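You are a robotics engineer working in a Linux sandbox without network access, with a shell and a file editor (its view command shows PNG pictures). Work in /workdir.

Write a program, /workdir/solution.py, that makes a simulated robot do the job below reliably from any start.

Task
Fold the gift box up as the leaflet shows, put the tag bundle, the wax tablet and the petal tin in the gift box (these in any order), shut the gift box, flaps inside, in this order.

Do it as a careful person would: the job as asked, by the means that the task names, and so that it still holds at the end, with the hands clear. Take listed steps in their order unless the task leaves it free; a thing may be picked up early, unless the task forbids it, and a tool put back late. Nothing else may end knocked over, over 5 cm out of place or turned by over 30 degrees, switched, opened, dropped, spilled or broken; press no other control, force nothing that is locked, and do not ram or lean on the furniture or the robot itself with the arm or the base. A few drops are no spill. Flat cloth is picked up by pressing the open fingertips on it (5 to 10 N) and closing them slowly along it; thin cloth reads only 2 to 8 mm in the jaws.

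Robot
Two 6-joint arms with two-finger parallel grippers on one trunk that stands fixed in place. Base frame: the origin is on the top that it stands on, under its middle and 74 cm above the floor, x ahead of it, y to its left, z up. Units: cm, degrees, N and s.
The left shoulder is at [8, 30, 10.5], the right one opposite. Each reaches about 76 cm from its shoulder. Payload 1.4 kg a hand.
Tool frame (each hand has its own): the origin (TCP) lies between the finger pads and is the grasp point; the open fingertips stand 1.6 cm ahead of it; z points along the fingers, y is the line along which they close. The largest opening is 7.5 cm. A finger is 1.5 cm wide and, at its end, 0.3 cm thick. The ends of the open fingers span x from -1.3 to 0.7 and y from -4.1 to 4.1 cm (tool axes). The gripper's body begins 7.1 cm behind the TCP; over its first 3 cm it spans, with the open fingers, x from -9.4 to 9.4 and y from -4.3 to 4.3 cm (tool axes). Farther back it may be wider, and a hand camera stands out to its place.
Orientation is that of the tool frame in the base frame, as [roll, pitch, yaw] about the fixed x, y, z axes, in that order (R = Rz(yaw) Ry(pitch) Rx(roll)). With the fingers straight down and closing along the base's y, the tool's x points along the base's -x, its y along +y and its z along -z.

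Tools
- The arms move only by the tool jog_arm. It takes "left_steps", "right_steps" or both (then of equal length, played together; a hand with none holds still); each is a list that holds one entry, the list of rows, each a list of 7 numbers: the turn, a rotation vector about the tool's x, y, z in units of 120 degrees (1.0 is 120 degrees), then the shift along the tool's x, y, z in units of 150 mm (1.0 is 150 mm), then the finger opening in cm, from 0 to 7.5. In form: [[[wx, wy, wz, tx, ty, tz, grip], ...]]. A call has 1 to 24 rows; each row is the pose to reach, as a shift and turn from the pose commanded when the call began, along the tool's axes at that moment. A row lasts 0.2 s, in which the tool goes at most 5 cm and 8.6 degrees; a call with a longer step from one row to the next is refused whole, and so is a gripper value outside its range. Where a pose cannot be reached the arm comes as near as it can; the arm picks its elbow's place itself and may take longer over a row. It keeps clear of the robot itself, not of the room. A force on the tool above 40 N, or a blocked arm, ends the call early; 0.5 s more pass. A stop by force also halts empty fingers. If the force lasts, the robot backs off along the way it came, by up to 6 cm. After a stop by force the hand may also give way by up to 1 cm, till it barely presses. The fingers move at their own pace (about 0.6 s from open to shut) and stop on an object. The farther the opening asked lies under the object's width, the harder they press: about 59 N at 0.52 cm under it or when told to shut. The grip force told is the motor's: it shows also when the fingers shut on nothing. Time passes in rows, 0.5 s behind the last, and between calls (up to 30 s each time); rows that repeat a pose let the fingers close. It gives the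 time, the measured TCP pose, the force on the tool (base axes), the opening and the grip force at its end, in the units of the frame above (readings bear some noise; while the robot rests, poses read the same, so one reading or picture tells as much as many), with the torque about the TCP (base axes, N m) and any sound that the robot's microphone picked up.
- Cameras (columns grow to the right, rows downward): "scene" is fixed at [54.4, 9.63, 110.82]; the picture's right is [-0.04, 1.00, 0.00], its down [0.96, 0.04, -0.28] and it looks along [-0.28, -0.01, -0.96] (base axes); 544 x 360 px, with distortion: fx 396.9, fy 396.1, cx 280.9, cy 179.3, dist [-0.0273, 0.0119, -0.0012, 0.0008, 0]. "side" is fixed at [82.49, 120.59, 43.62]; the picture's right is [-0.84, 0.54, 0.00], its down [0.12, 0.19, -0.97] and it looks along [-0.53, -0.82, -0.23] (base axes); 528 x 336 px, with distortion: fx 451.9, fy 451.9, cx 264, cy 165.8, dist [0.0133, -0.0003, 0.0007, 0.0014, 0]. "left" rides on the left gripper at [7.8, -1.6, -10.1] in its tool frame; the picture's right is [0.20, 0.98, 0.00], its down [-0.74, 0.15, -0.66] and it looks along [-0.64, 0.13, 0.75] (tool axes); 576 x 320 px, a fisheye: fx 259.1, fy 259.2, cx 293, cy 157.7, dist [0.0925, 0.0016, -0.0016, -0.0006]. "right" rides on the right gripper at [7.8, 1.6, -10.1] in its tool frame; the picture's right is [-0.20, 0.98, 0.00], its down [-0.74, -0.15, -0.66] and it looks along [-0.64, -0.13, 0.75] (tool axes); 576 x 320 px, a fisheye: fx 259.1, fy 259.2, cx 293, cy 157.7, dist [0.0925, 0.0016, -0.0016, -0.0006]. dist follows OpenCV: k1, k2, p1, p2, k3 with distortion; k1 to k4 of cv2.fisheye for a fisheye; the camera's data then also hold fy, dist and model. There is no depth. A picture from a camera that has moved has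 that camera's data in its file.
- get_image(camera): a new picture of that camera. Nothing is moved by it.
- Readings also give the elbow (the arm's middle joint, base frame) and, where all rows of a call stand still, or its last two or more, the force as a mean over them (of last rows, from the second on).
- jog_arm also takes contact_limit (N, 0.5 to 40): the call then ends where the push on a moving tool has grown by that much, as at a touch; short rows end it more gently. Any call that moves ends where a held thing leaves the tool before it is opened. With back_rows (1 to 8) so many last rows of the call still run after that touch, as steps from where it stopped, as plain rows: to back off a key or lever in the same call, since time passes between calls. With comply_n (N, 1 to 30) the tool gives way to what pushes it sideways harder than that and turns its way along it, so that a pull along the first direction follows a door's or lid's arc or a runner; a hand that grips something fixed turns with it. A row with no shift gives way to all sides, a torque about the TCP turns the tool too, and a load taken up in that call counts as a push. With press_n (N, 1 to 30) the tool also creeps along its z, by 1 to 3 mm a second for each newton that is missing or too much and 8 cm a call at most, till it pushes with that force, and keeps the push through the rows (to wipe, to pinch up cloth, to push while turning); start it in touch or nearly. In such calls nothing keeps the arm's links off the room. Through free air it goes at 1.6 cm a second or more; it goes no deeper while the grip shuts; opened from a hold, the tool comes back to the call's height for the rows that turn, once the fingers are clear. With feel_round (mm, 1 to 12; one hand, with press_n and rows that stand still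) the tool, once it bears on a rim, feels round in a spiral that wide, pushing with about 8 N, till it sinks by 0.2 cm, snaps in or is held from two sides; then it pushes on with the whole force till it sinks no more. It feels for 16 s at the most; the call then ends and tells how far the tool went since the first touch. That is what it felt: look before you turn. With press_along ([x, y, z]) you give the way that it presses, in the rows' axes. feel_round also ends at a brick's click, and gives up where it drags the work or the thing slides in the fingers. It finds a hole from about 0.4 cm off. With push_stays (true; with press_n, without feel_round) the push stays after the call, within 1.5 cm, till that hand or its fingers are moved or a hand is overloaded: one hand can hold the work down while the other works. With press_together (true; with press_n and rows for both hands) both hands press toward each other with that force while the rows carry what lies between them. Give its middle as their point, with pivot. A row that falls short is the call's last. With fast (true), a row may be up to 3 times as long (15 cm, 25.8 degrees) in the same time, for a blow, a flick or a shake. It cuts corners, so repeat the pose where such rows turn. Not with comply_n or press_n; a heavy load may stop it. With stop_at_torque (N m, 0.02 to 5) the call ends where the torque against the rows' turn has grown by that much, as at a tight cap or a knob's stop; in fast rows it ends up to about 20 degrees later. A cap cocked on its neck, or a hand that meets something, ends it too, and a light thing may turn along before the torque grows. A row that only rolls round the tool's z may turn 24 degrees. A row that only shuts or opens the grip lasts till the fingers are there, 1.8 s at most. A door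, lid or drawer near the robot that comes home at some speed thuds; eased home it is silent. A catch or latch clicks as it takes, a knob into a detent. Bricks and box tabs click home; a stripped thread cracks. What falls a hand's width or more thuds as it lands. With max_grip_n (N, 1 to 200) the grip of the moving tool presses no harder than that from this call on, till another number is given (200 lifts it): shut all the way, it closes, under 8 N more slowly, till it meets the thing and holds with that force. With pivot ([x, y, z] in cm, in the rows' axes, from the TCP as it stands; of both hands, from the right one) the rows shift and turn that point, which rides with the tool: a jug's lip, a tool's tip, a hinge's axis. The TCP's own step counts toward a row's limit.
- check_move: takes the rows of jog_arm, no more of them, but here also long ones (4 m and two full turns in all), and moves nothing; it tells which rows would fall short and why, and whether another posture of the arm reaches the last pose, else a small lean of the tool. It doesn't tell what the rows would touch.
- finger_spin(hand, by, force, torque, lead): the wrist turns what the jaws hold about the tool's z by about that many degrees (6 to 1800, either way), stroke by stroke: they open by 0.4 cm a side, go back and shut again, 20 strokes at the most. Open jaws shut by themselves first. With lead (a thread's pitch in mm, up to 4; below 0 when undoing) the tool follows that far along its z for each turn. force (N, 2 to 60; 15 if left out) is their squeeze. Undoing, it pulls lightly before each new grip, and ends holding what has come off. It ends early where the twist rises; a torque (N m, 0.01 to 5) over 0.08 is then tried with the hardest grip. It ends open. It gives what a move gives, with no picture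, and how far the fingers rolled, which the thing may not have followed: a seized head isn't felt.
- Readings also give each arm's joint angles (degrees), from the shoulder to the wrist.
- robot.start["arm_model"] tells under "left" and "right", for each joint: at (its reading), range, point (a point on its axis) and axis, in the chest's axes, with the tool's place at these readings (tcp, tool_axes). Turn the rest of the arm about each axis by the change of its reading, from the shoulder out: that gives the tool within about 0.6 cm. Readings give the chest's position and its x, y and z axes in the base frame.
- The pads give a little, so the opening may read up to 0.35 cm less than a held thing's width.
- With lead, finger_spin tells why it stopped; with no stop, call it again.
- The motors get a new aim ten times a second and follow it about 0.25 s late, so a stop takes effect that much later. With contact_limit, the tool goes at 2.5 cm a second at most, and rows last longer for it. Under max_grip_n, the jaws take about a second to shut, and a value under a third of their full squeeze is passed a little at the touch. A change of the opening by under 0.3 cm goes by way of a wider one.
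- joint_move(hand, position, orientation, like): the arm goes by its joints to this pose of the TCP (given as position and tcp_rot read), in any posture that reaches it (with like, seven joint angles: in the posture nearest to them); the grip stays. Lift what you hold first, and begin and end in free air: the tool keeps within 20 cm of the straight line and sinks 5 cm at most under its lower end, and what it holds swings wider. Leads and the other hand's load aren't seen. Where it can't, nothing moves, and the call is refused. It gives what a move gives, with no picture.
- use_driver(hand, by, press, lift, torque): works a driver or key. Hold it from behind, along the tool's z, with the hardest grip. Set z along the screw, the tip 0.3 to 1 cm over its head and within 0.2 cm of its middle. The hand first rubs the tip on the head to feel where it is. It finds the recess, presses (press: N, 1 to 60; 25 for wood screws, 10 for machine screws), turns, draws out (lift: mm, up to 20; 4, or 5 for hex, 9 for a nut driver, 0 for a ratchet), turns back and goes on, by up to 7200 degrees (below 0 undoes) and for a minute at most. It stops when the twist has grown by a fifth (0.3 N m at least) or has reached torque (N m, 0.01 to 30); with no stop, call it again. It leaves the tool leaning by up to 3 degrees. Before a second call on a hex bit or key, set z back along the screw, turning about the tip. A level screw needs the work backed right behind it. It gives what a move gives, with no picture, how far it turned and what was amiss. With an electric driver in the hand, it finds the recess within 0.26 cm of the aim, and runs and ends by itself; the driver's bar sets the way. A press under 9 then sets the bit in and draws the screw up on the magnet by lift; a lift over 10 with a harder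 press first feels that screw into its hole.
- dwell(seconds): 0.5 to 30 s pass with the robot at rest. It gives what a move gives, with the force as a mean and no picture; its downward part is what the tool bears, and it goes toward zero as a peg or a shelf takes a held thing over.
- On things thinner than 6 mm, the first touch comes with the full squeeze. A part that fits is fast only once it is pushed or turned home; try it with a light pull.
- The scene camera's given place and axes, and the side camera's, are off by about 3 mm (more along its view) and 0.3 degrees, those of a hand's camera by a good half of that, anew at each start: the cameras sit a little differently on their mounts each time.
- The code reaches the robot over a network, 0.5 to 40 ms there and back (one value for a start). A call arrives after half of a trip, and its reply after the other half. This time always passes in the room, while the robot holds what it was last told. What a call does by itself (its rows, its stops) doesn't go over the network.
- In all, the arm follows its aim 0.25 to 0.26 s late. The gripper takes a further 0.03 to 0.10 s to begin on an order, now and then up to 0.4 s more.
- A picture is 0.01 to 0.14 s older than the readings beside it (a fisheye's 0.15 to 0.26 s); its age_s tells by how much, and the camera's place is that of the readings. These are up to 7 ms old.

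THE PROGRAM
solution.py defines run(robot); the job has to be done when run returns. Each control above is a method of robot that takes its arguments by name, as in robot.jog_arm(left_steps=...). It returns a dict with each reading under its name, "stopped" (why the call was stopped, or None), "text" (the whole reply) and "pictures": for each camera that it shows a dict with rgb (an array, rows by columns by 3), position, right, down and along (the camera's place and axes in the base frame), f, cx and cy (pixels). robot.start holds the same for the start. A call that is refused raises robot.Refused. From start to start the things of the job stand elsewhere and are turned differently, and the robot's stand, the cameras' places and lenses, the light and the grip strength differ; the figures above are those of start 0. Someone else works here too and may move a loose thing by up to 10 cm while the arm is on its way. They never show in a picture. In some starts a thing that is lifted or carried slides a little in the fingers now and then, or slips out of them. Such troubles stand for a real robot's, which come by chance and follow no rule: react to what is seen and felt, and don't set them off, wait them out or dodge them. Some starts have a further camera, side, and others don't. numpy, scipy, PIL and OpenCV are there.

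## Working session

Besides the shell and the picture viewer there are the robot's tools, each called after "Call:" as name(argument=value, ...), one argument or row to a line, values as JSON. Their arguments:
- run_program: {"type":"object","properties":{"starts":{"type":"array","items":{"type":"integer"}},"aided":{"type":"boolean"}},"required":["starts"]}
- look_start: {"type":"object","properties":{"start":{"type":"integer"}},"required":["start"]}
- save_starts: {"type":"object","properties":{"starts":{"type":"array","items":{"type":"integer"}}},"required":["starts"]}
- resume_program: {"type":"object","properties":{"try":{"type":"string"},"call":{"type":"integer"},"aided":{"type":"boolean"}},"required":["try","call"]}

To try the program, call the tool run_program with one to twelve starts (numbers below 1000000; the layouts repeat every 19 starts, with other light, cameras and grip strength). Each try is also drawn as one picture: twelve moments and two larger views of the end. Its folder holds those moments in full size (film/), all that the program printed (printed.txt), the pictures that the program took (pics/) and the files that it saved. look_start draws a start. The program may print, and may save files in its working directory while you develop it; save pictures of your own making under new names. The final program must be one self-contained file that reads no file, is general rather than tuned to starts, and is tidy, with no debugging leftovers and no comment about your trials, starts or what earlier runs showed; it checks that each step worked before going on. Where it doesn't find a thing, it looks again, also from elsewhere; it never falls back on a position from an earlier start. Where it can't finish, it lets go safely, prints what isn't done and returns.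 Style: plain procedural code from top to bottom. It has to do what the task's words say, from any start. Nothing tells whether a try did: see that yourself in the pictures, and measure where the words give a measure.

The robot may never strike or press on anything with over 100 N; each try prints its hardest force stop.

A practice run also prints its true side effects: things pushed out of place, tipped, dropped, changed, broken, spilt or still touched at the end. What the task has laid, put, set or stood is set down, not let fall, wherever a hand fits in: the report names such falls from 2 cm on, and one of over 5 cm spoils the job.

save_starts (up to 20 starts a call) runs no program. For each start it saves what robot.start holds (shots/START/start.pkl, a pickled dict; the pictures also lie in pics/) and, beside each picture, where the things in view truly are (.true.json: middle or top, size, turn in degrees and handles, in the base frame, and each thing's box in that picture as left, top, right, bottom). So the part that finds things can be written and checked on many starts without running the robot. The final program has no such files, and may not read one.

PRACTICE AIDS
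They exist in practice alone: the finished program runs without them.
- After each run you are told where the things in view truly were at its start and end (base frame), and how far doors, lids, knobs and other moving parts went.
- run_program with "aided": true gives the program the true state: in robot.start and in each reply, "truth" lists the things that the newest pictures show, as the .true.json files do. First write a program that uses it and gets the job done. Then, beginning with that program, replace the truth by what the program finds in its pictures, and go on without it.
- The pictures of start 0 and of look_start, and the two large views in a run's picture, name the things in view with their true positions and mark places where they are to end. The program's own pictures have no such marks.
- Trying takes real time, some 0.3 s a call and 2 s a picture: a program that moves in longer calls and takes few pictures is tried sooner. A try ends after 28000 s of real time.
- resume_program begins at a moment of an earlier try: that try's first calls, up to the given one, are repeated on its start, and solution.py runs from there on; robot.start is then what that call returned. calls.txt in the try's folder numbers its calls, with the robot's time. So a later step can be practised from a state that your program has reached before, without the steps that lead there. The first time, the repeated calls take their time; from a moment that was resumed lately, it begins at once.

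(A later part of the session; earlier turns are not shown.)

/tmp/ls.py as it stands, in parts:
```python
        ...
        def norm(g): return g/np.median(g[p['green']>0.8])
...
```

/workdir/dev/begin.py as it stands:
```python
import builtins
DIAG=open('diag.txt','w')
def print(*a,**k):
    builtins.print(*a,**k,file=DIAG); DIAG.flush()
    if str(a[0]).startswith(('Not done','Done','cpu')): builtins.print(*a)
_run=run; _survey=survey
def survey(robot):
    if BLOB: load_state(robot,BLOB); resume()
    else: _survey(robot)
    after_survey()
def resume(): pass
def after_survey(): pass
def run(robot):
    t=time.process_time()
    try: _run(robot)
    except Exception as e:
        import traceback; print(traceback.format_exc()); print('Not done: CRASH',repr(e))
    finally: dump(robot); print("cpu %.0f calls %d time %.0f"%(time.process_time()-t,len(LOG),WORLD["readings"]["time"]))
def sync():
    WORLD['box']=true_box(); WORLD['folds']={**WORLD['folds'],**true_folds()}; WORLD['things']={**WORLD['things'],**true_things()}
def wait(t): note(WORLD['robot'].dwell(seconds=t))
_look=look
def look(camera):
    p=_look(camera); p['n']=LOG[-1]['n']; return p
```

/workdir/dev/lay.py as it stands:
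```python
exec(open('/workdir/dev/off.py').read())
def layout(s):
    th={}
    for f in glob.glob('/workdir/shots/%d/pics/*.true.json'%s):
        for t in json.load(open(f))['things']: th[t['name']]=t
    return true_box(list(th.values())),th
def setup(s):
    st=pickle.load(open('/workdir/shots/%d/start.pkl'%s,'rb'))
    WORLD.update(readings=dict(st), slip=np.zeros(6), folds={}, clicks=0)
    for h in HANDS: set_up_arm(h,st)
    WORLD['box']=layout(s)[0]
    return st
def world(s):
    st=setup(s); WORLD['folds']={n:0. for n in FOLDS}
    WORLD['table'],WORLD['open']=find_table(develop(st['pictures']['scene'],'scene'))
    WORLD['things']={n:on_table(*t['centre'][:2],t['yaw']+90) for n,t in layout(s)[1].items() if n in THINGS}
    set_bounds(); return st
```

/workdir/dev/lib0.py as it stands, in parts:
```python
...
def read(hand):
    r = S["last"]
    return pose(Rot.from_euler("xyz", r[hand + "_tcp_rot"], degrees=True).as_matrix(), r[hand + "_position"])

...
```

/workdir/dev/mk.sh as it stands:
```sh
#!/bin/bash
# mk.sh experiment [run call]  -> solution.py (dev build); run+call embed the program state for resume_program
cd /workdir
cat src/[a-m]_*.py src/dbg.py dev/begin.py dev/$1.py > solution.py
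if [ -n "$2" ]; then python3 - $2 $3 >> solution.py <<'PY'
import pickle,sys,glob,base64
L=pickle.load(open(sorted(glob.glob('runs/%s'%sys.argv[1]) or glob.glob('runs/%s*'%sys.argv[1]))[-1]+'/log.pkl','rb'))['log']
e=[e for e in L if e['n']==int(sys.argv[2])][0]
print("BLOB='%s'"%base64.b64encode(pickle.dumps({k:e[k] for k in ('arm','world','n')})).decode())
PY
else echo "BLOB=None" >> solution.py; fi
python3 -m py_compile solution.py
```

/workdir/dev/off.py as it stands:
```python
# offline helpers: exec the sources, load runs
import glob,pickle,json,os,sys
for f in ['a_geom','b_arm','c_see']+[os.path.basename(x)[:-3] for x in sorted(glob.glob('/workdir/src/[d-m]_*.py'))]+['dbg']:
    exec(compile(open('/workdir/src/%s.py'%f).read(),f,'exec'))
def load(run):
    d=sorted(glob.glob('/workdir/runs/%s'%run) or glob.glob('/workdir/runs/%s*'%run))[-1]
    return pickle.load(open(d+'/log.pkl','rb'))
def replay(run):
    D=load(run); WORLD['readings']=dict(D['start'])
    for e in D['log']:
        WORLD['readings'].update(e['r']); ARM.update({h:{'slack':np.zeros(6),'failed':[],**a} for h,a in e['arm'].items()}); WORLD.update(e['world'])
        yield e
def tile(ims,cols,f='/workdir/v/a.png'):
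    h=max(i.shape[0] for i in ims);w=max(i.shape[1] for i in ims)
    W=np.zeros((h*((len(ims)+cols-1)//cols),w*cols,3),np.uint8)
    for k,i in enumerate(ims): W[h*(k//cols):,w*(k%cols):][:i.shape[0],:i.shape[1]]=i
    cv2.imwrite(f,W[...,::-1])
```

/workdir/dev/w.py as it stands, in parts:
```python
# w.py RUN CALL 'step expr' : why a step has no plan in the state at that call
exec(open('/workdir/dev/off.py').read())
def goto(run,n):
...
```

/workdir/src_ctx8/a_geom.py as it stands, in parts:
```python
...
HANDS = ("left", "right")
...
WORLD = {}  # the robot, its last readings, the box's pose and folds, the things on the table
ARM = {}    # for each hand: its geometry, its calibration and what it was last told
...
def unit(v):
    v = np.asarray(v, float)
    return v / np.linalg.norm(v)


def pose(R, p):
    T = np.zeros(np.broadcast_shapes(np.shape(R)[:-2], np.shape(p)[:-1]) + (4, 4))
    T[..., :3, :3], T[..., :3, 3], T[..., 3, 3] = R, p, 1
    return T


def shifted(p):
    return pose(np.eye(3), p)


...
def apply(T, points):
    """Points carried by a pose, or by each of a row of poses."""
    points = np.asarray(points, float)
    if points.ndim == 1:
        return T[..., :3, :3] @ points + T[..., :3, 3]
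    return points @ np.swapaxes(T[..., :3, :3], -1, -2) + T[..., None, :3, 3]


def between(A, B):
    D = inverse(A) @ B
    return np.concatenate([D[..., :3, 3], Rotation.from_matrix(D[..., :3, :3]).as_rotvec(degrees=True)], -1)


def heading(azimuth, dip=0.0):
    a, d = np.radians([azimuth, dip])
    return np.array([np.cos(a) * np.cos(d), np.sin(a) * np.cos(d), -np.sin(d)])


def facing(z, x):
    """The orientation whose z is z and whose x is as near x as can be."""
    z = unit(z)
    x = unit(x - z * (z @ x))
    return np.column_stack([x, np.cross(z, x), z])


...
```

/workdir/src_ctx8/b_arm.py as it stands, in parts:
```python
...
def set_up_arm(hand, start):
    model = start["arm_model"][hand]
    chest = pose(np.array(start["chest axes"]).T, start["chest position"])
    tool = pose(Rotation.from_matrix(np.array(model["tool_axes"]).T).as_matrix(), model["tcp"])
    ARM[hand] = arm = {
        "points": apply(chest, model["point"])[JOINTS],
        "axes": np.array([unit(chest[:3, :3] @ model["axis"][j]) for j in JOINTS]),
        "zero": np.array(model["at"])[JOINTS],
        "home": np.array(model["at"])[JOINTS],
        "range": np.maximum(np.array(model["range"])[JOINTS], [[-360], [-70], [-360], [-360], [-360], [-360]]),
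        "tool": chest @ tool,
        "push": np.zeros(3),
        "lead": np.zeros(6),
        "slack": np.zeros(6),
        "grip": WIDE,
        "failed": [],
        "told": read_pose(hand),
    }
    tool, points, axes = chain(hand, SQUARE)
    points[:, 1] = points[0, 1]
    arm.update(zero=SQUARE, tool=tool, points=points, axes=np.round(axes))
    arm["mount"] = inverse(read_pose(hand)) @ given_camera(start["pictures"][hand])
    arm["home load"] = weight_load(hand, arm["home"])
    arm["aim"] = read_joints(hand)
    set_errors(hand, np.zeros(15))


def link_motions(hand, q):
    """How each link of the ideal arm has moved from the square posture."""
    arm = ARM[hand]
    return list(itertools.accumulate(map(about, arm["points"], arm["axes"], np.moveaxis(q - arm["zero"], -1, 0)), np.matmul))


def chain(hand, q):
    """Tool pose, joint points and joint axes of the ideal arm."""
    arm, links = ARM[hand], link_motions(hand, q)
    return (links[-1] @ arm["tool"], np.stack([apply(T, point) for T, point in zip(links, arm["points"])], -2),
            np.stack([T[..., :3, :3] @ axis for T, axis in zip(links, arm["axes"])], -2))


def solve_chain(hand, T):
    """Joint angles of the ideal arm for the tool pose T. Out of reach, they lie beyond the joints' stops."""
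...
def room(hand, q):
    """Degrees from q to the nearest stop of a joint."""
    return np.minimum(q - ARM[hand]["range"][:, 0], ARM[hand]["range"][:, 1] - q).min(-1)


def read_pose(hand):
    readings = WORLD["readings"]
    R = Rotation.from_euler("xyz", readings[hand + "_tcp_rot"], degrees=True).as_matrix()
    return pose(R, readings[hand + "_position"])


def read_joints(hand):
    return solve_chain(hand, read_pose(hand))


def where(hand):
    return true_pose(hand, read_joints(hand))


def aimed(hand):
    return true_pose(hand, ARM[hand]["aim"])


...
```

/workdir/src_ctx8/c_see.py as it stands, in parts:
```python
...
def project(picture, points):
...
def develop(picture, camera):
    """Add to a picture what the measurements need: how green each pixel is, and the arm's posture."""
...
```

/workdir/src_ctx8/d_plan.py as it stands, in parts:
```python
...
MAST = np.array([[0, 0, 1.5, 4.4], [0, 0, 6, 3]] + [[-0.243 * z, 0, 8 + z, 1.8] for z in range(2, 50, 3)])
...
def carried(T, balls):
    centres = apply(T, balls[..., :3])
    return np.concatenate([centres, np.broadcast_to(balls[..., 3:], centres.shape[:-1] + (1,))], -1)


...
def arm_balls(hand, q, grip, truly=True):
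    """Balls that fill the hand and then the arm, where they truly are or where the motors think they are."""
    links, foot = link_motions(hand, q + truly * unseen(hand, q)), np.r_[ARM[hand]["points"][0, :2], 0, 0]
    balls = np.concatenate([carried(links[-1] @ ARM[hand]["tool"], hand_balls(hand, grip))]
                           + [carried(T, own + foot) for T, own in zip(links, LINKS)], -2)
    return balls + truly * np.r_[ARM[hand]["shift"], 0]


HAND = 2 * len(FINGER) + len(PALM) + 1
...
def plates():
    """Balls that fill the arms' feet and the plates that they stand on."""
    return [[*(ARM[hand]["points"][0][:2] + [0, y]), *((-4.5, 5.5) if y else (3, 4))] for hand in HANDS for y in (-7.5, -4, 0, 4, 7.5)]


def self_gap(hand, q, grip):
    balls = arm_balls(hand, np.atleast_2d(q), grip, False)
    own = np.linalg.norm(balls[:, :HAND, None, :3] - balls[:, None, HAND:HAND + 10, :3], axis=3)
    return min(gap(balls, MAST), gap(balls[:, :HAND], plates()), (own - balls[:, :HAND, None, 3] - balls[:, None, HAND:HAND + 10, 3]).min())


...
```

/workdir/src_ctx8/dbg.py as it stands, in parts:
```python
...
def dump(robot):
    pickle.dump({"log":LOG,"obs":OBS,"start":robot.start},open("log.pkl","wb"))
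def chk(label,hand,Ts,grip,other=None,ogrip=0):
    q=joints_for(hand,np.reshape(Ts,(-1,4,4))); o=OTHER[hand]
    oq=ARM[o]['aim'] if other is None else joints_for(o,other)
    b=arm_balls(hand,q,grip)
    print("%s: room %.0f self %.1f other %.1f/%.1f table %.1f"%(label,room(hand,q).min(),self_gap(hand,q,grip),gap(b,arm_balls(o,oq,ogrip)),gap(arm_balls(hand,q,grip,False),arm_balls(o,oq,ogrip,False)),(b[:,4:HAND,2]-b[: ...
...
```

```bash
cd /workdir && grep -n "crease the front" runs/048_start0/diag.txt | cut -c1-200; awk '/after raise the front wall/{f=1} f{print} /after lock/{if(f)exit}' runs/048_start0/diag.txt | sed -E 's/([ (-])0\.([0-9])/\1.\2/g' | cut -c1-170 | head -30; echo;  awk '/after raise the front wall/{f=1} f{print} /after crease/{if(f)exit}' runs/048_start7/diag.txt | sed -E 's/([ (-])0\.([0-9])/\1.\2/g' | cut -c1-170
```

```text
106:PLAN crease the front wall's top 2.08 | l az-90 dip45 cam90 palm 0.9 fingers 0.7 | r az6 dip62 cam-174 | gap 2.9
118:[255] after crease the front wall's top: FE+=84 FE-=84 BE+=83 BE-=81 S+=82 S-=82 FW=52 WT=4 IW=27
119:PLAN crease the front wall's top 1.77 | r az90 dip60 cam-90 | l az-38 dip62 cam-169 fingers 0.9 | gap 1.9
133:[279] after crease the front wall's top: FE+=84 FE-=84 BE+=83 BE-=81 S+=81 S-=82 FW=52 WT=5 IW=41
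[230] after raise the front wall: box(-.0 -.2 -.2) FE+=84 FE-=84 BE+=83 BE-=82 S+=83 S-=83 FW=52 WT=1 IW=1
PLAN crease the front wall's top 2.08 | l az-90 dip45 cam90 palm .9 fingers .7 | r az6 dip62 cam-174 | gap 2.9
[235] see  .96 sll(.0 -.0 .1) slr(-.1 .1 .2) ERR box(.05 .21 .0) WT 9/1
[237]   3: box(-.1 -.2 -.0) FE+=86 FE-=86 FW=74 WT=3 | l tip(7.8 5.1 7.0) d(1.1 -.1 .4) F(9 0 3) w1.99
[238]   4: box(-.1 -.2 -.0) WT=10 IW=9 | l tip(7.5 5.1 7.1) d(.9 -.1 .6) F(7 -1 4) w0.21
[239]   5: box(-.1 -.2 -.0) FE+=88 FE-=88 S+=82 FW=80 WT=14 IW=14 | l tip(6.3 5.2 7.1) d(.4 .0 .6) F(3 1 9) w0.21
[240]   6: box(-.1 -.2 -.0) FW=79 IW=32 | l tip(5.7 5.3 6.8) d(.5 .1 .5) F(3 2 8) w0.21
[241]   7: box(-.1 -.2 -.0) FW=81 WT=16 IW=47 | l tip(5.0 5.3 6.3) d(.4 .0 .5) F(-0 4 11) w0.21
   [242] stopped in row 1 (left hand): the arm was blocked; the commanded pose is now the measured one
[242]   8: box(-.1 -.3 -.0) FE+=86 FE-=87 FW=74 IW=57 | l tip(5.6 5.1 6.4) d(.0 .0 .0) F(-0 -1 1) w0.21
   FAILED
   resync right [ .1   .07  .75  1.23  1.66 -.33]
[255] see WT,IW .95 WT=38 IW=-6 sll(-.1 .1 -.1) slr(-.1 -.0 -.1) ERR box(.05 .10 .2) IW -6/27 WT 38/4
[255] after crease the front wall's top: FE+=84 FE-=84 BE+=83 BE-=81 S+=82 S-=82 FW=52 WT=4 IW=27
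PLAN crease the front wall's top 1.77 | r az90 dip60 cam-90 | l az-38 dip62 cam-169 fingers .9 | gap 1.9
[260] see  .96 slr(.0 .2 .2) sll(-.2 -.1 .1) ERR box(.00 .13 .1) IW -6/27 WT 37/4
[262]   3: box(-.0 -.1 -.1) FW=65 WT=5 IW=29 | r tip(7.1 -1.9 6.5) d(.5 -.0 -.0) F(8 3 2) w2.01
[263]   4: box(-.0 -.1 -.1) FE+=86 FE-=86 FW=73 WT=1 IW=19 | r tip(7.5 -1.9 6.7) d(.9 -.0 .2) F(5 -0 -0) w0.20
[264]   5: box(-.0 -.2 -.2) FE+=87 FE-=87 FW=78 WT=5 IW=26 | r tip(6.4 -1.9 6.6) d(.5 -.1 .2) F(6 2 4) w0.20
[265]   6: box(-.0 -.2 -.2) FE+=89 FE-=89 FW=87 WT=7 IW=32 | r tip(5.1 -1.9 6.5) d(-.0 -.0 .3) F(5 3 6) w0.20
[266]   7: box(-.0 -.2 -.2) FE+=91 FE-=91 FW=90 WT=10 IW=42 | r tip(4.4 -1.8 6.1) d(-.2 .0 .3) F(1 -3 10) w0.20
[267]   8: box(-.0 -.2 -.2) FE+=88 FE-=88 FW=83 WT=13 IW=51 | r tip(5.0 -1.8 6.0) d(-.1 .0 .3) F(0 -2 10) w0.20
[268]   9: box(-.0 -.2 -.3) FE+=87 FE-=87 FW=76 WT=15 IW=59 | r tip(5.5 -1.8 5.8) d(-.1 .0 .4) F(2 -1 10) w0.20
[269]   10: box(-.0 -.2 -.3) FE+=85 FE-=85 FW=69 IW=70 | r tip(6.1 -1.7 5.6) d(-.0 .1 .4) F(1 -2 10) w0.20
[271]   13: box(.0 -.3 -1.0) FE+=84 FE-=84 FW=56 WT=6 IW=43 | r tip(8.4 -1.9 6.0) d(.3 -.3 .2) F(-6 -6 0) w0.20
[272]   14: box(.0 -.3 -1.0) FW=53 WT=5 IW=41 | r tip(8.1 -1.7 6.0) d(-.0 -.1 .2) F(-5 -6 -2) w1.99
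[273]   15: box(.0 -.3 -1.0) FW=52 | r tip(7.1 -3.9 9.3) d(-.1 -.1 -.3) F(-2 -0 -3) w1.99
[279] see WT,IW .89 WT=40 IW=7 slr(-.0 .1 .3) sll(-.4 .1 -.5) ERR box(.08 .12 .0) IW 7/41 WT 40/5
[279] after crease the front wall's top: FE+=84 FE-=84 BE+=83 BE-=81 S+=81 S-=82 FW=52 WT=5 IW=41
PLAN lock the inner wall 2.66 | r az90 dip66 cam-90 joints 1.1 palm .3 fingers 1.4 | l az-3 dip50 cam71 | gap 2.9

[238] after raise the front wall: box(-.1 .2 -.1) FE+=83 FE-=84 BE+=82 BE-=82 S+=81 S-=82 FW=52 WT=1 IW=1
PLAN crease the front wall's top 2.03 | r az90 dip45 cam-90 palm .8 fingers .8 | l az-9 dip62 cam171 | gap 3.0
[243] see  .97 slr(.1 .0 .2) sll(.0 -.1 .1) ERR box(.19 -.22 -.1)
[245]   3: box(-.2 .3 .1) FE+=86 FE-=86 FW=75 WT=3 IW=2 | r tip(7.6 -5.0 6.9) d(.8 .2 .4) F(7 0 2) w2.02
[246]   4: box(-.2 .3 .1) FE+=87 FE-=87 FW=79 WT=7 IW=6 | r tip(7.2 -5.1 7.1) d(.4 .2 .6) F(8 1 3) w0.21
[247]   5: box(-.2 .3 .1) FE+=88 FE-=88 FW=85 WT=12 IW=11 | r tip(6.1 -5.2 7.0) d(.1 .1 .5) F(3 1 7) w0.21
[248]   6: box(-.2 .3 .1) FW=88 WT=22 IW=16 | r tip(5.3 -5.2 6.7) d(-.0 .1 .5) F(1 2 9) w0.21
[249]   7: box(-.2 .3 .3) FE+=92 FE-=92 WT=38 | r tip(4.7 -5.0 6.3) d(-.0 .3 .4) F(-1 0 10) w0.21
[250]   8: box(-.2 .3 .3) FE+=87 FE-=87 FW=79 WT=51 | r tip(5.3 -5.0 6.0) d(.1 .3 .3) F(1 2 8) w0.21
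[251]   9: box(-.2 .3 .3) FE+=86 FE-=86 FW=73 WT=62 IW=15 | r tip(5.7 -5.0 5.7) d(-.0 .3 .2) F(1 2 9) w0.21
[252]   10: box(-.2 .2 .4) FE+=84 FE-=84 FW=66 WT=74 IW=13 | r tip(6.3 -5.1 5.4) d(.1 .2 .2) F(-0 7 9) w0.19
[254]   13: box(-.2 .1 -.3) FW=50 WT=50 IW=5 | r tip(8.7 -5.0 6.1) d(.4 .1 .3) F(-4 -3 0) w0.21
[255]   14: box(-.2 .1 -.3) FW=51 WT=45 IW=4 | r tip(8.4 -5.1 6.0) d(.1 .0 .2) F(-4 -3 -0) w1.99
[256]   15: box(-.2 .1 -.3) FW=52 | r tip(7.6 -8.2 8.7) d(.0 .1 -.2) F(-1 2 -3) w1.99
[262] see WT,IW .94 WT=41 IW=10 slr(.2 .0 .6) sll(-.1 .2 -.4) ERR box(.25 -.08 -.4) IW 10/4
[262] after crease the front wall's top: box(-.2 .1 .4) FE+=83 FE-=84 BE+=82 BE-=82 S+=80 S-=81 FW=52 WT=45 IW=4
```

```bash
cd /workdir && export OMP_NUM_THREADS=1 OPENBLAS_NUM_THREADS=1 && grep -c "blocked" runs/*/diag.txt runs/*/printed.txt | grep -v ":0" | tr '\n' ' '; cat > /tmp/a.py <<'E'
exec(open('/workdir/dev/off.py').read())
for run,lo,hi in (('048_start0',239,242),('048_start7',250,252)):
  mx=[]
  for e in replay(run):
    for h in HANDS:
        d=solve_chain(h,ARM[h]['told'])-read_joints(h); b=between(ARM[h]['told'],read_pose(h))
        mx.append((np.abs(d).max(),np.linalg.norm(b[:3]),np.linalg.norm(b[3:]),e['n'],h))
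        if lo<=e['n']<=hi and h==('left' if run[-1]=='0' else 'right'): print(e['n'],d,np.linalg.norm(b[:3]),np.linalg.norm(b[3:]),read_joints(h).round(0))
  for k in (0,1): print([tuple(np.round(m[:4],1).tolist())+(m[4][0],) for m in sorted(mx,key=lambda m:-m[k])[:8]])
E
python3 /tmp/a.py; sed -n 240,244p runs/048_start0/calls.txt | cut -c1-200
```

```text
runs/046_start7/diag.txt:1 runs/048_start0/diag.txt:1 runs/009_start12/printed.txt:1 runs/021_start0/printed.txt:4 runs/038_start6/printed.txt:1 239 [ 0.68  1.41  2.35  3.29  3.1  -0.15] 3.9775990053031824 7.543322085682372 [ 23.  13. 110.  29.  53. -67.]
240 [1.1  1.29 3.19 6.1  2.32 0.84] 6.013662259493515 11.10937734968407 [ 26.   4. 129.   4.  60. -70.]
241 [1.13 2.97 3.14 8.93 1.13 1.48] 8.389507683388928 15.633612039512009 [ 29.   3. 146. -25.  66. -75.]
242 [ 0.93  2.56  2.58 11.89  0.79  1.23] 8.926198509553124 17.50324150768414 [ 29.   5. 148. -34.  67. -76.]
[(19.5, 7.5, 29.3, 409.0, 'l'), (16.7, 9.4, 20.4, 322.0, 'l'), (16.7, 9.4, 20.4, 323.0, 'l'), (16.7, 9.4, 20.4, 316.0, 'l'), (16.7, 9.4, 20.4, 317.0, 'l'), (16.7, 9.4, 20.4, 315.0, 'l'), (16.7, 9.4, 20.4, 318.0, 'l'), (16.7, 9.4, 20.4, 319.0, 'l')]
[(11.1, 11.0, 22.5, 157.0, 'r'), (11.1, 11.0, 22.5, 158.0, 'r'), (11.1, 11.0, 22.5, 159.0, 'r'), (11.0, 11.0, 22.4, 156.0, 'r'), (10.9, 11.0, 22.4, 151.0, 'r'), (10.9, 11.0, 22.4, 155.0, 'r'), (10.9, 11.0, 22.4, 153.0, 'r'), (10.9, 11.0, 22.4, 154.0, 'r')]
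250 [0.34 2.81 3.13 8.4  1.09 1.04] 7.936452593279607 14.551567874999057 [ 43.  -1. 154. -36.  80. -71.]
251 [0.13 3.17 3.19 8.56 1.23 0.84] 8.25324280713238 15.110599694241182 [ 43.   2. 156. -43.  81. -73.]
252 [-0.74  2.87  3.03  9.91  1.44  1.18] 8.555593623586761 16.16863672360465 [ 43.   7. 158. -52.  82. -75.]
[(15.5, 10.0, 21.3, 286.0, 'r'), (15.4, 10.0, 21.2, 287.0, 'r'), (15.1, 9.2, 19.7, 290.0, 'r'), (15.1, 9.2, 19.7, 291.0, 'r'), (15.1, 9.9, 20.9, 285.0, 'r'), (15.1, 9.3, 19.8, 288.0, 'r'), (15.0, 9.2, 19.7, 289.0, 'r'), (14.9, 9.9, 20.7, 284.0, 'r')]
[(15.5, 10.0, 21.3, 286.0, 'r'), (15.4, 10.0, 21.2, 287.0, 'r'), (15.1, 9.9, 20.9, 285.0, 'r'), (14.9, 9.9, 20.7, 284.0, 'r'), (14.4, 9.8, 20.5, 277.0, 'r'), (14.3, 9.8, 20.3, 274.0, 'r'), (15.1, 9.3, 19.8, 288.0, 'r'), (15.0, 9.2, 19.7, 289.0, 'r')]
240 717.9 s jog_arm
241 719.5 s jog_arm
242 720.7 s jog_arm
243 721.6 s jog_arm
244 722.8 s jog_arm
```

```bash
cd /workdir && for f in runs/046_start7/diag.txt runs/021_start0/printed.txt runs/038_start6/printed.txt; do echo $f; grep -B1 -A1 "blocked" $f | sed -E 's/([ (-])0\.([0-9])/\1.\2/g'| cut -c1-170 | head -9; done; python3 - <<'E'
import pickle
L=pickle.load(open('/workdir/runs/048_start0/log.pkl','rb'))['log']
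print(L[241]['r']['text'][:1200])
E
```

```text
runs/046_start7/diag.txt
   reach right 15.0
   [32] the right forearm leant on something, up to 47 N; stopped in row 13 (right hand): the arm was blocked (forearm on the robot's body); the commanded pose is now the
   [33] the right forearm leant on something, up to 33 N
runs/021_start0/printed.txt
[189]   i [-4. -6. -7.]: box(-1.4 -.1 6.9) FE+=86 FE-=87 FW=80 WT=9 IW=8 | l tip(7.6 2.9 7.8) d(2.9 .3 3.2) F(10 10 14)
   [190] stopped in row 2 (left hand): the arm was blocked (hand on something outside); the commanded pose is now the measured one
[190]   i [-4. -6. -7.]: box(-1.5 -.2 6.7) FE-=84 FW=72 WT=52 IW=30 | l tip(6.5 .7 5.7) d(.0 .0 .0) F(-1 0 -1)
[191]   i [-3. -4. -9.]: box(-1.5 -.2 6.7) FE+=83 WT=51 IW=28 | l tip(6.6 .8 5.2) d(1.2 -1.8 2.5) F(1 1 11)
   [192] stopped in row 2 (left hand): the arm was blocked (hand on something outside); the commanded pose is now the measured one
[192]   i [-3. -4. -9.]: box(-1.5 -.2 6.7) FE+=81 FE-=83 FW=64 WT=53 IW=26 | l tip(8.0 .4 4.9) d(.0 .0 .0) F(-1 1 -1)
[193]   i [-3. -2. -9.]: box(-1.5 -.2 6.7) FE+=78 FW=59 WT=58 IW=27 | l tip(8.6 .6 4.2) d(1.6 -1.8 2.5) F(-1 2 10)
   [194] stopped in row 1 (left hand): the arm was blocked (hand on something outside); the commanded pose is now the measured one
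[194]   i [-3. -2. -9.]: box(-1.5 -.2 6.9) FE+=77 FW=55 WT=62 | l tip(9.0 .5 4.3) d(.0 .0 .0) F(-2 1 0)
runs/038_start6/printed.txt
[133]   3: box(.1 .2 .0) BE+=0 | l tip(-8.6 9.0 2.1) d(-.0 -.2 -.1) F(1 -5 -1) w0.21
   [134] the left forearm leant on something, up to 40 N; hardest press of base, trunk or arm so far: 36 N; stopped in row 19 (right hand): the arm was blocked (forearm o
[134]   10: box(-.8 2.7 9.4) tilt3 BE+=68 S+=85 BW=-5 LID=3 W-=1 | l tip(-6.9 6.5 2.9) d(.0 .0 .0) F(1 -6 -0) w0.21
time: 720.7
left_position: [40.85, 7.46, 4.53]
left_tcp_rot: [119.7, 23.4, 47.7]
left_wrist_force: [-0.2, -0.6, 0.7]
left_wrist_torque: [0.0, 0.07, -0.02]
left_width: 0.21
left_finger_force: 58.9
left_joint angles: [29.5, 5.5, 0.0, 148.2, -34.2, 67.4, -75.8]
left_elbow: [9.83, 27.9, 36.51]
right_position: [31.59, -4.57, 2.24]
right_tcp_rot: [177.6, 28.9, 179.0]
right_wrist_force: [-1.2, -1.1, 5.1]
right_wrist_torque: [0.07, -0.01, -0.02]
right_width: 0.03
right_finger_force: 45.4
right_joint angles: [49.2, 11.3, 0.0, 117.2, 30.2, 110.1, 45.7]
right_elbow: [10.53, -24.76, 36.3]
left joints allow a turn about the tool's z of: [40.0, -200.0]
right joints allow a turn about the tool's z of: [70.0, -170.0]
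chest position: [0.02, -0.02, 10.49]
chest axes: [[1.0, 0.0, 0.0001], [0.0, 1.0, 0.0], [-0.0001, 0.0, 1.0]]
stops so far: 1
stopped in row 1 (left hand): the arm was blocked; the commanded pose is now the measured one
```

```bash
cd /workdir && cat > dev/e19.py <<'E'
def run(robot):
    WORLD.update(robot=robot, readings=dict(robot.start), clicks=0)
    for h in HANDS: set_up_arm(h, robot.start)
    h='right'; rng=np.random.default_rng(1); out=[]; t0=time.time(); home=read_joints(h); T0=read_pose(h)
    while len(out)<500 and time.time()-t0<500:
        kind=len(out)%3
        p=(ARM[h]['points'][0]*[1,1,0]+rng.uniform(8,22)*heading(rng.uniform(-60,130)) if kind else rng.uniform(5,16)*heading(rng.uniform(-100,100)))+[0,0,rng.uniform(1,9)]
        z=heading(rng.uniform(-180,180),rng.uniform(40,90)); T=pose(facing(z,heading(rng.uniform(-180,180))),p)
        q=solve_chain(h,T)
        if room(h,q)<3 or not -3<self_gap(h,q,5.)<-1.5: continue
        for _ in range(30):
            q2=solve_chain(h,shifted(unit(rng.normal(size=3)+[0,0,.3])*7)@T)
            if room(h,q2)>3 and self_gap(h,q2,5.)>3.2 and self_gap(h,np.linspace(home,q2,12),5.)>3.2: break
        else: continue
        qs=np.vstack([np.linspace(home,q2,8)[1:],np.linspace(q2,q,18)[1:]]); g=float(rng.choice([0,7.5]))
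        m=between(T0,chain(h,qs)[0])
        try: r=robot.check_move(right_steps=[np.c_[m[:,3:]/120,m[:,:3]/15,np.full(24,g)].tolist()])['text']
        except robot.Refused as e: r='REF '+str(e)
        out.append((qs,g,r))
    pickle.dump(out,open('chk.pkl','wb')); print('Done',len(out),time.time()-t0)
E
dev/mk.sh e19
```

```text
(no output)
```

Call:
run_program(
  starts=[2],
)

```text
start 2: the program ran to its end; ended at 30 s after 500 calls; force stops 0; side effects: none; picture: runs/049_start2/film.png
truly, at the start (base frame, cm): gift box middle [16.7, 13.4, 0.2], turned 93.0 degrees; tag bundle middle [22.4, -10.7, 0.8], turned -106.0 degrees; gift box inside top [16.6, 13.4, 0.3], turned 93.0 degrees; wax tablet middle [0.9, -9.8, 0.8], turned -106.0 degrees; petal tin middle [17.5, 41.4, 0.9], turned -114.0 degrees; gift box right front ear middle [24.8, 25.1, 0.2], turned to -0.0 degrees (shut 90.0, open 0.0); gift box inner wall middle [30.1, 14.0, 0.2], turned to -0.0 degrees (shut 90.0, open 0.0); gift box wall top middle [27.6, 13.9, 0.2], turned to -0.0 degrees (shut 90.0, open 0.0); gift box front wall middle [25.2, 13.8, 0.2], turned to -0.0 degrees (shut 90.0, open 0.0); gift box right side middle [16.2, 24.7, 0.2], turned to 0.0 degrees (shut 90.0, open 0.0); gift box left front ear middle [25.9, 2.5, 0.2], turned to -0.0 degrees (shut 90.0, open 0.0); gift box right back ear middle [7.9, 24.3, 0.2], turned to 0.0 degrees (shut 90.0, open 0.0); gift box left side middle [17.3, 2.1, 0.2], turned to 0.0 degrees (shut 90.0, open 0.0); gift box back wall middle [8.3, 13.0, 0.2], turned to -0.0 degrees (shut 90.0, open 0.0); gift box right lid wing middle [-0.3, 22.9, 0.2], turned to 0.0 degrees (shut 90.0, open 0.0); gift box left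 back ear middle [8.9, 1.7, 0.2], turned to 0.0 degrees (shut 90.0, open 0.0)
truly, at the end (base frame, cm): gift box middle [16.7, 13.4, 0.2], turned 93.0 degrees; tag bundle middle [22.4, -10.7, 0.8], turned -106.0 degrees; gift box inside top [16.6, 13.4, 0.3], turned 93.0 degrees; wax tablet middle [0.9, -9.8, 0.8], turned -106.0 degrees; petal tin middle [17.5, 41.4, 0.9], turned -114.0 degrees; gift box right front ear middle [24.8, 25.1, 0.2], turned to -0.0 degrees (shut 90.0, open 0.0); gift box inner wall middle [30.1, 14.0, 0.2], turned to -0.0 degrees (shut 90.0, open 0.0); gift box wall top middle [27.6, 13.9, 0.2], turned to -0.0 degrees (shut 90.0, open 0.0); gift box front wall middle [25.2, 13.8, 0.2], turned to -0.0 degrees (shut 90.0, open 0.0); gift box right side middle [16.2, 24.7, 0.2], turned to 0.0 degrees (shut 90.0, open 0.0); gift box left front ear middle [25.9, 2.5, 0.2], turned to -0.0 degrees (shut 90.0, open 0.0); gift box right back ear middle [7.9, 24.3, 0.2], turned to 0.0 degrees (shut 90.0, open 0.0); gift box left side middle [17.3, 2.1, 0.2], turned to 0.0 degrees (shut 90.0, open 0.0); gift box back wall middle [8.3, 13.0, 0.2], turned to -0.0 degrees (shut 90.0, open 0.0); gift box right lid wing middle [-0.3, 22.9, 0.2], turned to 0.0 degrees (shut 90.0, open 0.0); gift box left back ear middle [8.9, 1.7, 0.2], turned to 0.0 degrees (shut 90.0, open 0.0)
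truly, parts that move: gift box right front ear turns from 90 (shut) to 0 (open) degrees: -0 at the start, -0 to -0 on the way, -0 at the end; gift box inner wall turns from 90 (shut) to 0 (open) degrees: -0 at the start, -0 to -0 on the way, -0 at the end; gift box wall top turns from 90 (shut) to 0 (open) degrees: -0 at the start, -0 to -0 on the way, -0 at the end; gift box front wall turns from 90 (shut) to 0 (open) degrees: -0 at the start, -0 to -0 on the way, -0 at the end; gift box right side turns from 90 (shut) to 0 (open) degrees: 0 at the start, 0 to 0 on the way, 0 at the end; gift box left front ear turns from 90 (shut) to 0 (open) degrees: -0 at the start, -0 to -0 on the way, -0 at the end; gift box right back ear turns from 90 (shut) to 0 (open) degrees: 0 at the start, 0 to 0 on the way, 0 at the end; gift box left side turns from 90 (shut) to 0 (open) degrees: 0 at the start, 0 to 0 on the way, 0 at the end
Done 500 145.18604588508606
```

```bash
cd /workdir && export OMP_NUM_THREADS=1 OPENBLAS_NUM_THREADS=1 && ls runs/049_start2 && python3 - <<'E'
import pickle,re,collections
D=pickle.load(open('/workdir/runs/049_start2/chk.pkl','rb'))
print(D[0][2][:700]); print(D[1][2][:700])
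C=collections.Counter(re.sub(r'[\d.]+','N',x) for _,_,t in D for x in re.findall(r'\(row \d+: ([^;]*)',t))
print(C)
E
```

```text
calls.txt
chk.pkl
diag.txt
film
film.png
pics
printed.txt
solution.py
right hand would fall short: row 18, 19, 20, 21, 22, 23, 24 (row 18: the arm would meet the robot's body; short by 0.5 cm and 0.0 degrees; no clear posture reaches the last pose from here; it does with the tool turned by [-1.0, 14.0, 6.0] degrees about the base axes)
right hand would fall short: row 15, 16, 17, 18, 19, 20, 21, 22, 23, 24 (row 15: the arm would meet the robot's body; short by 0.6 cm and 0.0 degrees; no clear posture reaches the last pose from here)
Counter({"the arm would meet the robot's body": 473, 'joint N at its end (N is at the shoulder)': 25, 'joint N, N at its end (N is at the shoulder)': 1})
```

```bash
cd /workdir && export OMP_NUM_THREADS=1 OPENBLAS_NUM_THREADS=1 && cat > dev/chk.py <<'E'
exec(open('/workdir/dev/lay.py').read())
import collections
setup(2); h='right'
D=pickle.load(open('/workdir/runs/049_start2/chk.pkl','rb'))
B=[]
for qs,g,t in D:
    m=re.search(r'\(row (\d+): the arm would meet',t)
    if m:
        k=int(m[1])-1
        if k>0: B.append((qs[k-1],qs[k],g,k))
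def pairs(q,g):
    b=arm_balls(h,q,g,False); out=[]
    for name,A,O in (('mast',b,MAST),('plate',b[:HAND],np.array(plates())),('own',b[:HAND],b[HAND:HAND+10])):
        d=cdist(A[:,:3],O[:,:3])-A[:,3:]-O[:,3]; i,j=np.unravel_index(d.argmin(),d.shape); out.append((d.min(),name,int(i),int(j)))
    return min(out)
if __name__=='__main__':
    G=collections.defaultdict(list)
    for a,b,g,k in B:
        d,name,i,j=pairs((a+b)/2,g)
        who='F%d'%(i//2) if i<18 else 'P%d'%(i-18) if i<HAND-1 else 'cam' if i==HAND-1 else 'L%d'%(i-HAND)
        G[name,min(j,2) if name=='mast' else j%5 if name=='plate' else j,who].append(d)
    for k in sorted(G):
        if len(G[k])>2: print(k,len(G[k]),np.percentile(G[k],[0,25,50,75,100]).round(1))
    print(np.percentile(np.concatenate(list(G.values())),[0,5,25,50,75,95,100]))
E
python3 dev/chk.py
```

```text
('mast', 0, 'F0') 5 [1.2 1.3 1.5 1.6 1.7]
('mast', 0, 'F1') 3 [0.7 0.9 1.1 2.7 4.4]
('mast', 0, 'F7') 3 [0.8 1.  1.3 1.8 2.2]
('mast', 1, 'F4') 5 [0.9 1.1 1.2 1.4 1.5]
('mast', 1, 'F5') 3 [0.6 0.8 0.9 1.  1. ]
('mast', 1, 'F6') 4 [1.5 1.6 1.7 1.8 2. ]
('mast', 1, 'F7') 8 [0.1 0.6 1.2 1.6 2.2]
('mast', 1, 'P5') 4 [0.1 0.5 0.8 0.8 0.9]
('mast', 2, 'F5') 5 [0.2 0.6 0.8 0.9 1. ]
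('mast', 2, 'F6') 3 [0.3 0.7 1.  1.1 1.2]
('mast', 2, 'F7') 16 [-0.   0.2  0.7  1.   2.4]
('mast', 2, 'L12') 3 [-0.8 -0.7 -0.6 -0.2  0.1]
('mast', 2, 'L15') 45 [-2.  -1.1 -0.9  0.9  6.5]
('mast', 2, 'P1') 5 [2.  2.6 3.1 4.  4.3]
('mast', 2, 'P10') 5 [-1.7 -0.2  0.   0.4  2.6]
('mast', 2, 'P3') 3 [1.  1.2 1.4 1.7 1.9]
('mast', 2, 'P4') 10 [1.1 2.  2.4 3.  3.7]
('mast', 2, 'P7') 3 [3.1 3.2 3.3 3.5 3.7]
('mast', 2, 'cam') 27 [-0.9 -0.3  0.   0.3  3.5]
('own', 0, 'F2') 4 [-0.3 -0.2 -0.1  0.7  3. ]
('own', 0, 'F4') 27 [-0.8 -0.2  0.2  2.8  4.9]
('own', 0, 'F5') 11 [-0.5  0.3  2.7  2.8  3. ]
('own', 0, 'F6') 12 [0.  0.3 0.6 0.9 2.3]
('own', 0, 'F7') 9 [0.  0.3 0.5 1.1 3.3]
('own', 0, 'F8') 28 [-0.3  0.4  0.7  0.8  4.6]
('own', 0, 'P0') 22 [-0.4  1.1  1.8  2.4  3.6]
('own', 0, 'P1') 17 [-0.2  1.4  2.   2.3  4.9]
('own', 0, 'P13') 9 [-1.4 -0.6 -0.5 -0.3  0.2]
('own', 0, 'P3') 9 [1.7 2.  2.2 2.8 5.3]
('own', 0, 'P4') 7 [0.7 2.4 2.8 3.4 6.4]
('own', 0, 'P6') 10 [1.7 2.4 2.6 2.9 5. ]
('own', 0, 'P7') 6 [2.  2.  2.1 2.2 5.2]
('own', 0, 'cam') 65 [-0.7 -0.3  0.   0.4  4.1]
('own', 1, 'cam') 39 [-0.2  0.2  0.6  0.9  5.2]
('own', 2, 'cam') 5 [0.3 0.4 1.2 1.8 5.2]
('plate', 4, 'F0') 5 [2.3 2.4 3.7 5.3 5.3]
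[-1.98 -0.9   0.    0.68  2.    3.95  6.54]
```

```bash
cd /workdir && export OMP_NUM_THREADS=1 OPENBLAS_NUM_THREADS=1 && cat > /tmp/b.py <<'E'
__name__='x'
exec(open('/workdir/dev/chk.py').read())
from scipy.optimize import least_squares
B=[b for b in B if b[3]>=8]; print(len(B))
BB=np.array([arm_balls(h,(a+b)/2,g,False) for a,b,g,k in B]); gs=np.array([b[2] for b in B])
O=np.concatenate([np.broadcast_to(np.vstack([MAST,plates()]),(len(B),len(MAST)+10,4)),BB[:,HAND:HAND+10]],1)
d0=np.linalg.norm(BB[:,:,None,:3]-O[:,None,:,:3],axis=3)-BB[:,:,None,3]-O[:,None,:,3]
d0[:,HAND:,len(MAST):]=99
names=['ftip','frail','fbase','corner','edge','core','stalk','cam','arm']
gi=np.array([0]*6+[1]*2+[2]*2+[1]*6+[2]*2+[3,3,4,3,3,4,3,3,5,5,5,6,6,6,7]+[8]*(BB.shape[1]-HAND))
on=['mast01','mast','plate','foot','shoulder','upper']
gj=np.array([0,0]+[1]*(len(MAST)-2)+[2,2,3,2,2]*2+[4]+[5]*9)
for sel,l in ((gs==0,'shut'),(gs>0,'open')):
    f=lambda x:np.r_[(d0[sel]-x[:9][gi][None,:,None]-x[9:][gj][None,None,:]).min((1,2)),0.3*(x[:9]-0.7),x[9:]]
    r=least_squares(f,np.r_[[0.7]*9,[0]*6],loss='soft_l1',f_scale=0.3)
    print(l,dict(zip(names+on,r.x.round(2).tolist())),np.percentile(r.fun[:-15],[0,5,25,50,75,95,100]))
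E
python3 /tmp/b.py
```

```text
444
shut {'ftip': 0.7, 'frail': 0.7, 'fbase': 0.69, 'corner': 2.73, 'edge': 0.7, 'core': 0.92, 'stalk': -0.47, 'cam': 0.48, 'arm': -0.54, 'mast01': 0.59, 'mast': -0.6, 'plate': 0.0, 'foot': -0.0, 'shoulder': -0.43, 'upper': 0.13} [-2.59 -1.37 -0.39 -0.01  0.41  1.32  2.98]
open {'ftip': 0.94, 'frail': 1.33, 'fbase': 1.25, 'corner': 0.7, 'edge': 0.58, 'core': -0.74, 'stalk': 0.37, 'cam': 0.81, 'arm': -0.05, 'mast01': 0.14, 'mast': -0.92, 'plate': 1.47, 'foot': 0.09, 'shoulder': -0.98, 'upper': 0.01} [-1.2  -0.88 -0.28  0.    0.3   0.75  2.28]
```

```bash
cd /workdir && export OMP_NUM_THREADS=1 OPENBLAS_NUM_THREADS=1 && cat > /tmp/b.py <<'E'
__name__='x'
exec(open('/workdir/dev/chk.py').read())
from scipy.optimize import least_squares
B=[b for b in B if b[3]>=8]
Q=np.array([(a+b)/2 for a,b,g,k in B]); gs=np.array([b[2] for b in B])
BB=arm_balls(h,Q,gs,False); links=link_motions(h,Q); TT=links[-1]@ARM[h]['tool']; foot=np.r_[ARM[h]['points'][0,:2],0,0]
P=dict(ax=-4.4,bx=-4.4,ry=3,rz=-8,rr=1,sx=2,sy=1.5,sz=10.5,sr=3.8,m0=4.4,m1=3,m2=1.8,mx=0,ms=-.243,up=0,cam=0,stalk=0,arm=0,core=0,corner=0,plate=0,nz=6,nr=3.5)
def model(x,c=1.0):
    p=dict(zip(P,x)); n=len(Q); y=p['ry']+(7.5-gs)/2; one=np.ones(n)
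    rack=carried(TT,np.stack([np.c_[p['ax']*one,y,p['rz']*one,p['rr']*one],np.c_[p['bx']*one,-y,p['rz']*one,p['rr']*one]],1))
    b=BB.copy(); b[:,HAND-1,3]+=p['cam']; b[:,HAND-4:HAND-1,3]+=p['stalk']; b[:,HAND+10:,3]+=p['arm']; b[:,26:29,3]+=p['core']; b[:,[18,19,21,22,24,25],3]+=p['corner']; b[:,HAND+1:HAND+5,3]+=p['up']
    hand=np.concatenate([b[:,:HAND],rack],1)
    sh=carried(links[0],np.array([[p['sx'],p['sy'],p['sz'],p['sr']],[p['sx'],-p['sy'],p['sz'],p['sr']],[0,0,p['nz'],p['nr']]])+foot)
    mast=np.array([[0,0,1.5,p['m0']],[0,0,6,p['m1']]]+[[p['mx']+p['ms']*z,0,8+z,p['m2']] for z in range(2,50,3)])
    pl=np.array(plates())+[0,0,0,p['plate']]
    g=lambda A,O:(np.linalg.norm(A[:,:,None,:3]-O[:,None,:,:3],axis=3)-A[:,:,None,3]-O[:,None,:,3]).min((1,2))
    return np.array([g(hand,mast[None]),g(b[:,HAND:],mast[None]),g(hand,pl[None]),g(hand,sh),g(hand,b[:,HAND+1:HAND+10])])-c
x0=np.array(list(P.values()),float)
r=least_squares(lambda x:np.r_[model(x).min(0),0.3*(x-x0)],x0,loss='soft_l1',f_scale=0.3)
print(dict(zip(P,r.x.round(2).tolist()))); M=model(r.x)
for k in range(5):
    s=M.argmin(0)==k
    if s.any(): print(k,s.sum(),np.percentile(M[k,s],[0,5,25,50,75,95,100]))
E
python3 /tmp/b.py
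```

```text
{'ax': -5.29, 'bx': -4.59, 'ry': 2.48, 'rz': -8.54, 'rr': 1.76, 'sx': 1.5, 'sy': -0.0, 'sz': 10.34, 'sr': 4.41, 'm0': 4.56, 'm1': 3.03, 'm2': 1.22, 'mx': 0.95, 'ms': -0.37, 'up': 0.78, 'cam': -0.62, 'stalk': -1.09, 'arm': -1.03, 'core': -0.05, 'corner': 1.24, 'plate': 1.19, 'nz': 6.0, 'nr': 3.5}
0 153 [-1.93 -1.03 -0.42  0.02  0.3   0.92  2.15]
1 22 [-0.65 -0.54 -0.34  0.03  0.16  0.93  1.17]
2 10 [-1.62 -1.34 -0.66  0.08  0.42  1.14  1.49]
3 169 [-1.93 -1.3  -0.31  0.02  0.35  1.33  2.27]
4 90 [-1.31 -1.24 -0.56  0.04  0.43  1.95  2.3 ]
```

```bash
cd /workdir && export OMP_NUM_THREADS=1 OPENBLAS_NUM_THREADS=1 && cat > /tmp/c.py <<'E'
exec(open('/workdir/dev/off.py').read())
ims=[]
for e in replay('048_start7'):
    p=e['r'].get('pictures',{}).get('scene')
    if p is None: continue
    for h in HANDS:
        if ARM[h]['grip']<0.3 and len(ims)<6 and aimed(h)[2,3]<12 and e['n']>70 and (not ims or e['n']>last+22):
            pic=develop(p,'scene'); T=where(h); last=e['n']
            c=project(pic,apply(T,[-4,0,-8])).astype(int); im=cv2.resize(p['rgb'],None,fx=4,fy=4,interpolation=cv2.INTER_CUBIC)
            im=np.uint8(255*(im/255.)**0.55)
            for y in (-7.5,-4.3,4.3,7.5): cv2.circle(im,tuple(np.int32(4*project(pic,apply(T,[-4.4,y,-8]))+1.5).tolist()),3,(255,0,0),-1)
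            ims.append(im[max(0,4*c[1]-170):4*c[1]+170,max(0,4*c[0]-170):4*c[0]+170])
tile(ims,3)
E
python3 /tmp/c.py
```

```text
(no output)
```

View /workdir/v/a.png

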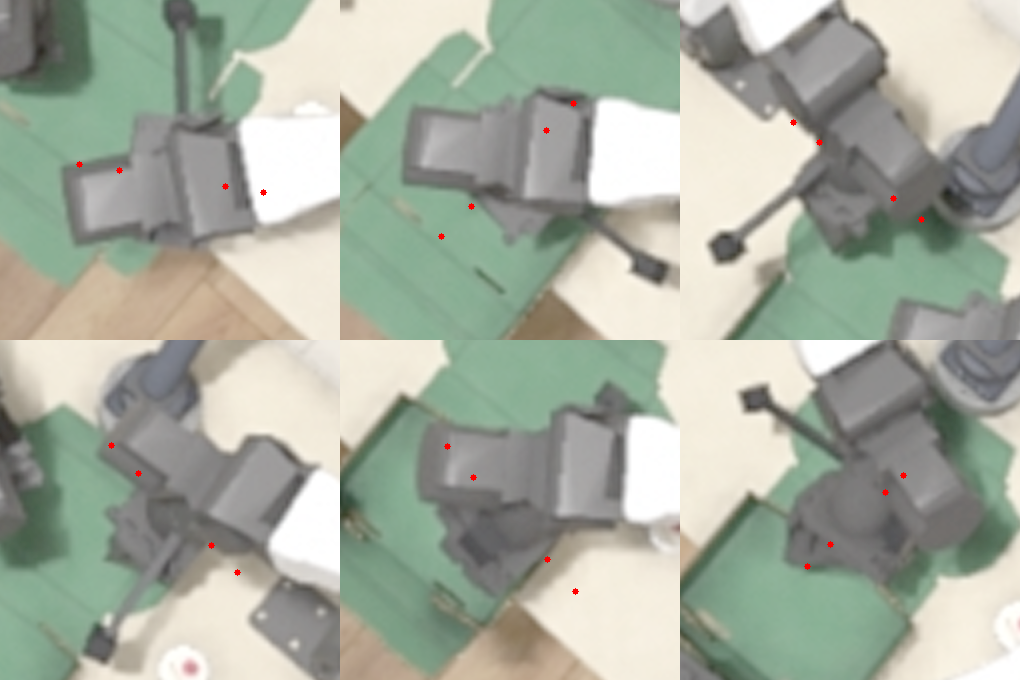

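```bash
cd /workdir && export OMP_NUM_THREADS=1 OPENBLAS_NUM_THREADS=1 && sed -i 's/gs=np.array(\[b\[2\] for b in B\])/gs=np.full(len(B),7.5)/' /tmp/b.py && python3 /tmp/b.py && sed -i 's/if k>0: B.append((qs\[k-1\],qs\[k\],g,k))/if k>7: B.append((qs[k-1],qs[k],7.5,k))/' dev/chk.py && python3 dev/chk.py
```

```text
{'ax': -4.4, 'bx': -4.4, 'ry': 3.0, 'rz': -8.0, 'rr': 1.0, 'sx': 1.95, 'sy': 0.0, 'sz': 9.87, 'sr': 4.12, 'm0': 4.69, 'm1': 3.22, 'm2': 1.11, 'mx': 0.9, 'ms': -0.36, 'up': 0.22, 'cam': -0.38, 'stalk': -0.66, 'arm': -0.98, 'core': 0.13, 'corner': -0.46, 'plate': 1.08, 'nz': 6.0, 'nr': 3.5}
0 149 [-1.4  -0.72 -0.31  0.02  0.31  0.8   1.13]
1 26 [-0.64 -0.6  -0.4   0.05  0.25  0.82  1.15]
2 18 [-1.03 -0.97 -0.63  0.06  0.79  1.7   2.21]
3 187 [-1.   -0.69 -0.3   0.02  0.25  1.11  2.44]
4 64 [-0.99 -0.95 -0.5   0.03  0.49  0.94  2.26]
('mast', 0, 'F0') 7 [1.  1.1 1.3 1.5 1.7]
('mast', 0, 'F3') 3 [0.4 0.7 1.  1.4 1.7]
('mast', 0, 'F7') 3 [0.8 1.  1.3 1.9 2.4]
('mast', 1, 'F4') 6 [0.8 1.  1.1 1.3 1.5]
('mast', 1, 'F5') 7 [0.6 0.7 0.9 1.  1.5]
('mast', 1, 'F6') 6 [1.4 1.5 1.6 1.7 2. ]
('mast', 1, 'F7') 7 [0.5 0.8 1.2 1.8 2.2]
('mast', 1, 'P5') 4 [0.1 0.5 0.8 0.8 0.9]
('mast', 2, 'F4') 3 [-0.2  0.3  0.7  0.8  0.8]
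('mast', 2, 'F5') 5 [0.2 0.6 0.8 0.9 1. ]
('mast', 2, 'F6') 5 [0.3 0.8 1.  1.2 1.9]
('mast', 2, 'F7') 27 [-0.2  0.3  0.8  1.   2. ]
('mast', 2, 'L12') 3 [-0.8 -0.7 -0.6 -0.2  0.1]
('mast', 2, 'L15') 35 [-2.  -1.2 -1.1 -0.6  1.5]
('mast', 2, 'P10') 4 [-1.7 -0.6 -0.1  0.1  0.4]
('mast', 2, 'P5') 4 [0.3 0.7 1.  1.  1.1]
('mast', 2, 'cam') 26 [-0.9 -0.3 -0.   0.3  0.5]
('own', 0, 'F2') 6 [-0.4 -0.3 -0.2 -0.1 -0.1]
('own', 0, 'F3') 4 [-0.7 -0.6 -0.6 -0.6 -0.6]
('own', 0, 'F4') 39 [-0.8 -0.5  0.   0.3  2.1]
('own', 0, 'F5') 18 [-0.6 -0.4 -0.2  0.2  2.7]
('own', 0, 'F6') 22 [0.  0.3 0.5 0.6 2.3]
('own', 0, 'F7') 12 [0.  0.4 0.7 1.2 3.2]
('own', 0, 'F8') 41 [-0.3  0.4  0.6  0.7  2.4]
('own', 0, 'P0') 5 [-0.4 -0.3 -0.1  0.1  0.2]
('own', 0, 'P13') 9 [-1.4 -0.6 -0.5 -0.3  0.2]
('own', 0, 'cam') 62 [-0.7 -0.3  0.   0.4  2.8]
('own', 1, 'cam') 38 [-0.2  0.2  0.6  0.9  2.8]
('own', 2, 'cam') 3 [0.3 0.3 0.4 1.1 1.8]
[-1.98 -0.95 -0.18  0.33  0.84  1.78  3.79]
```

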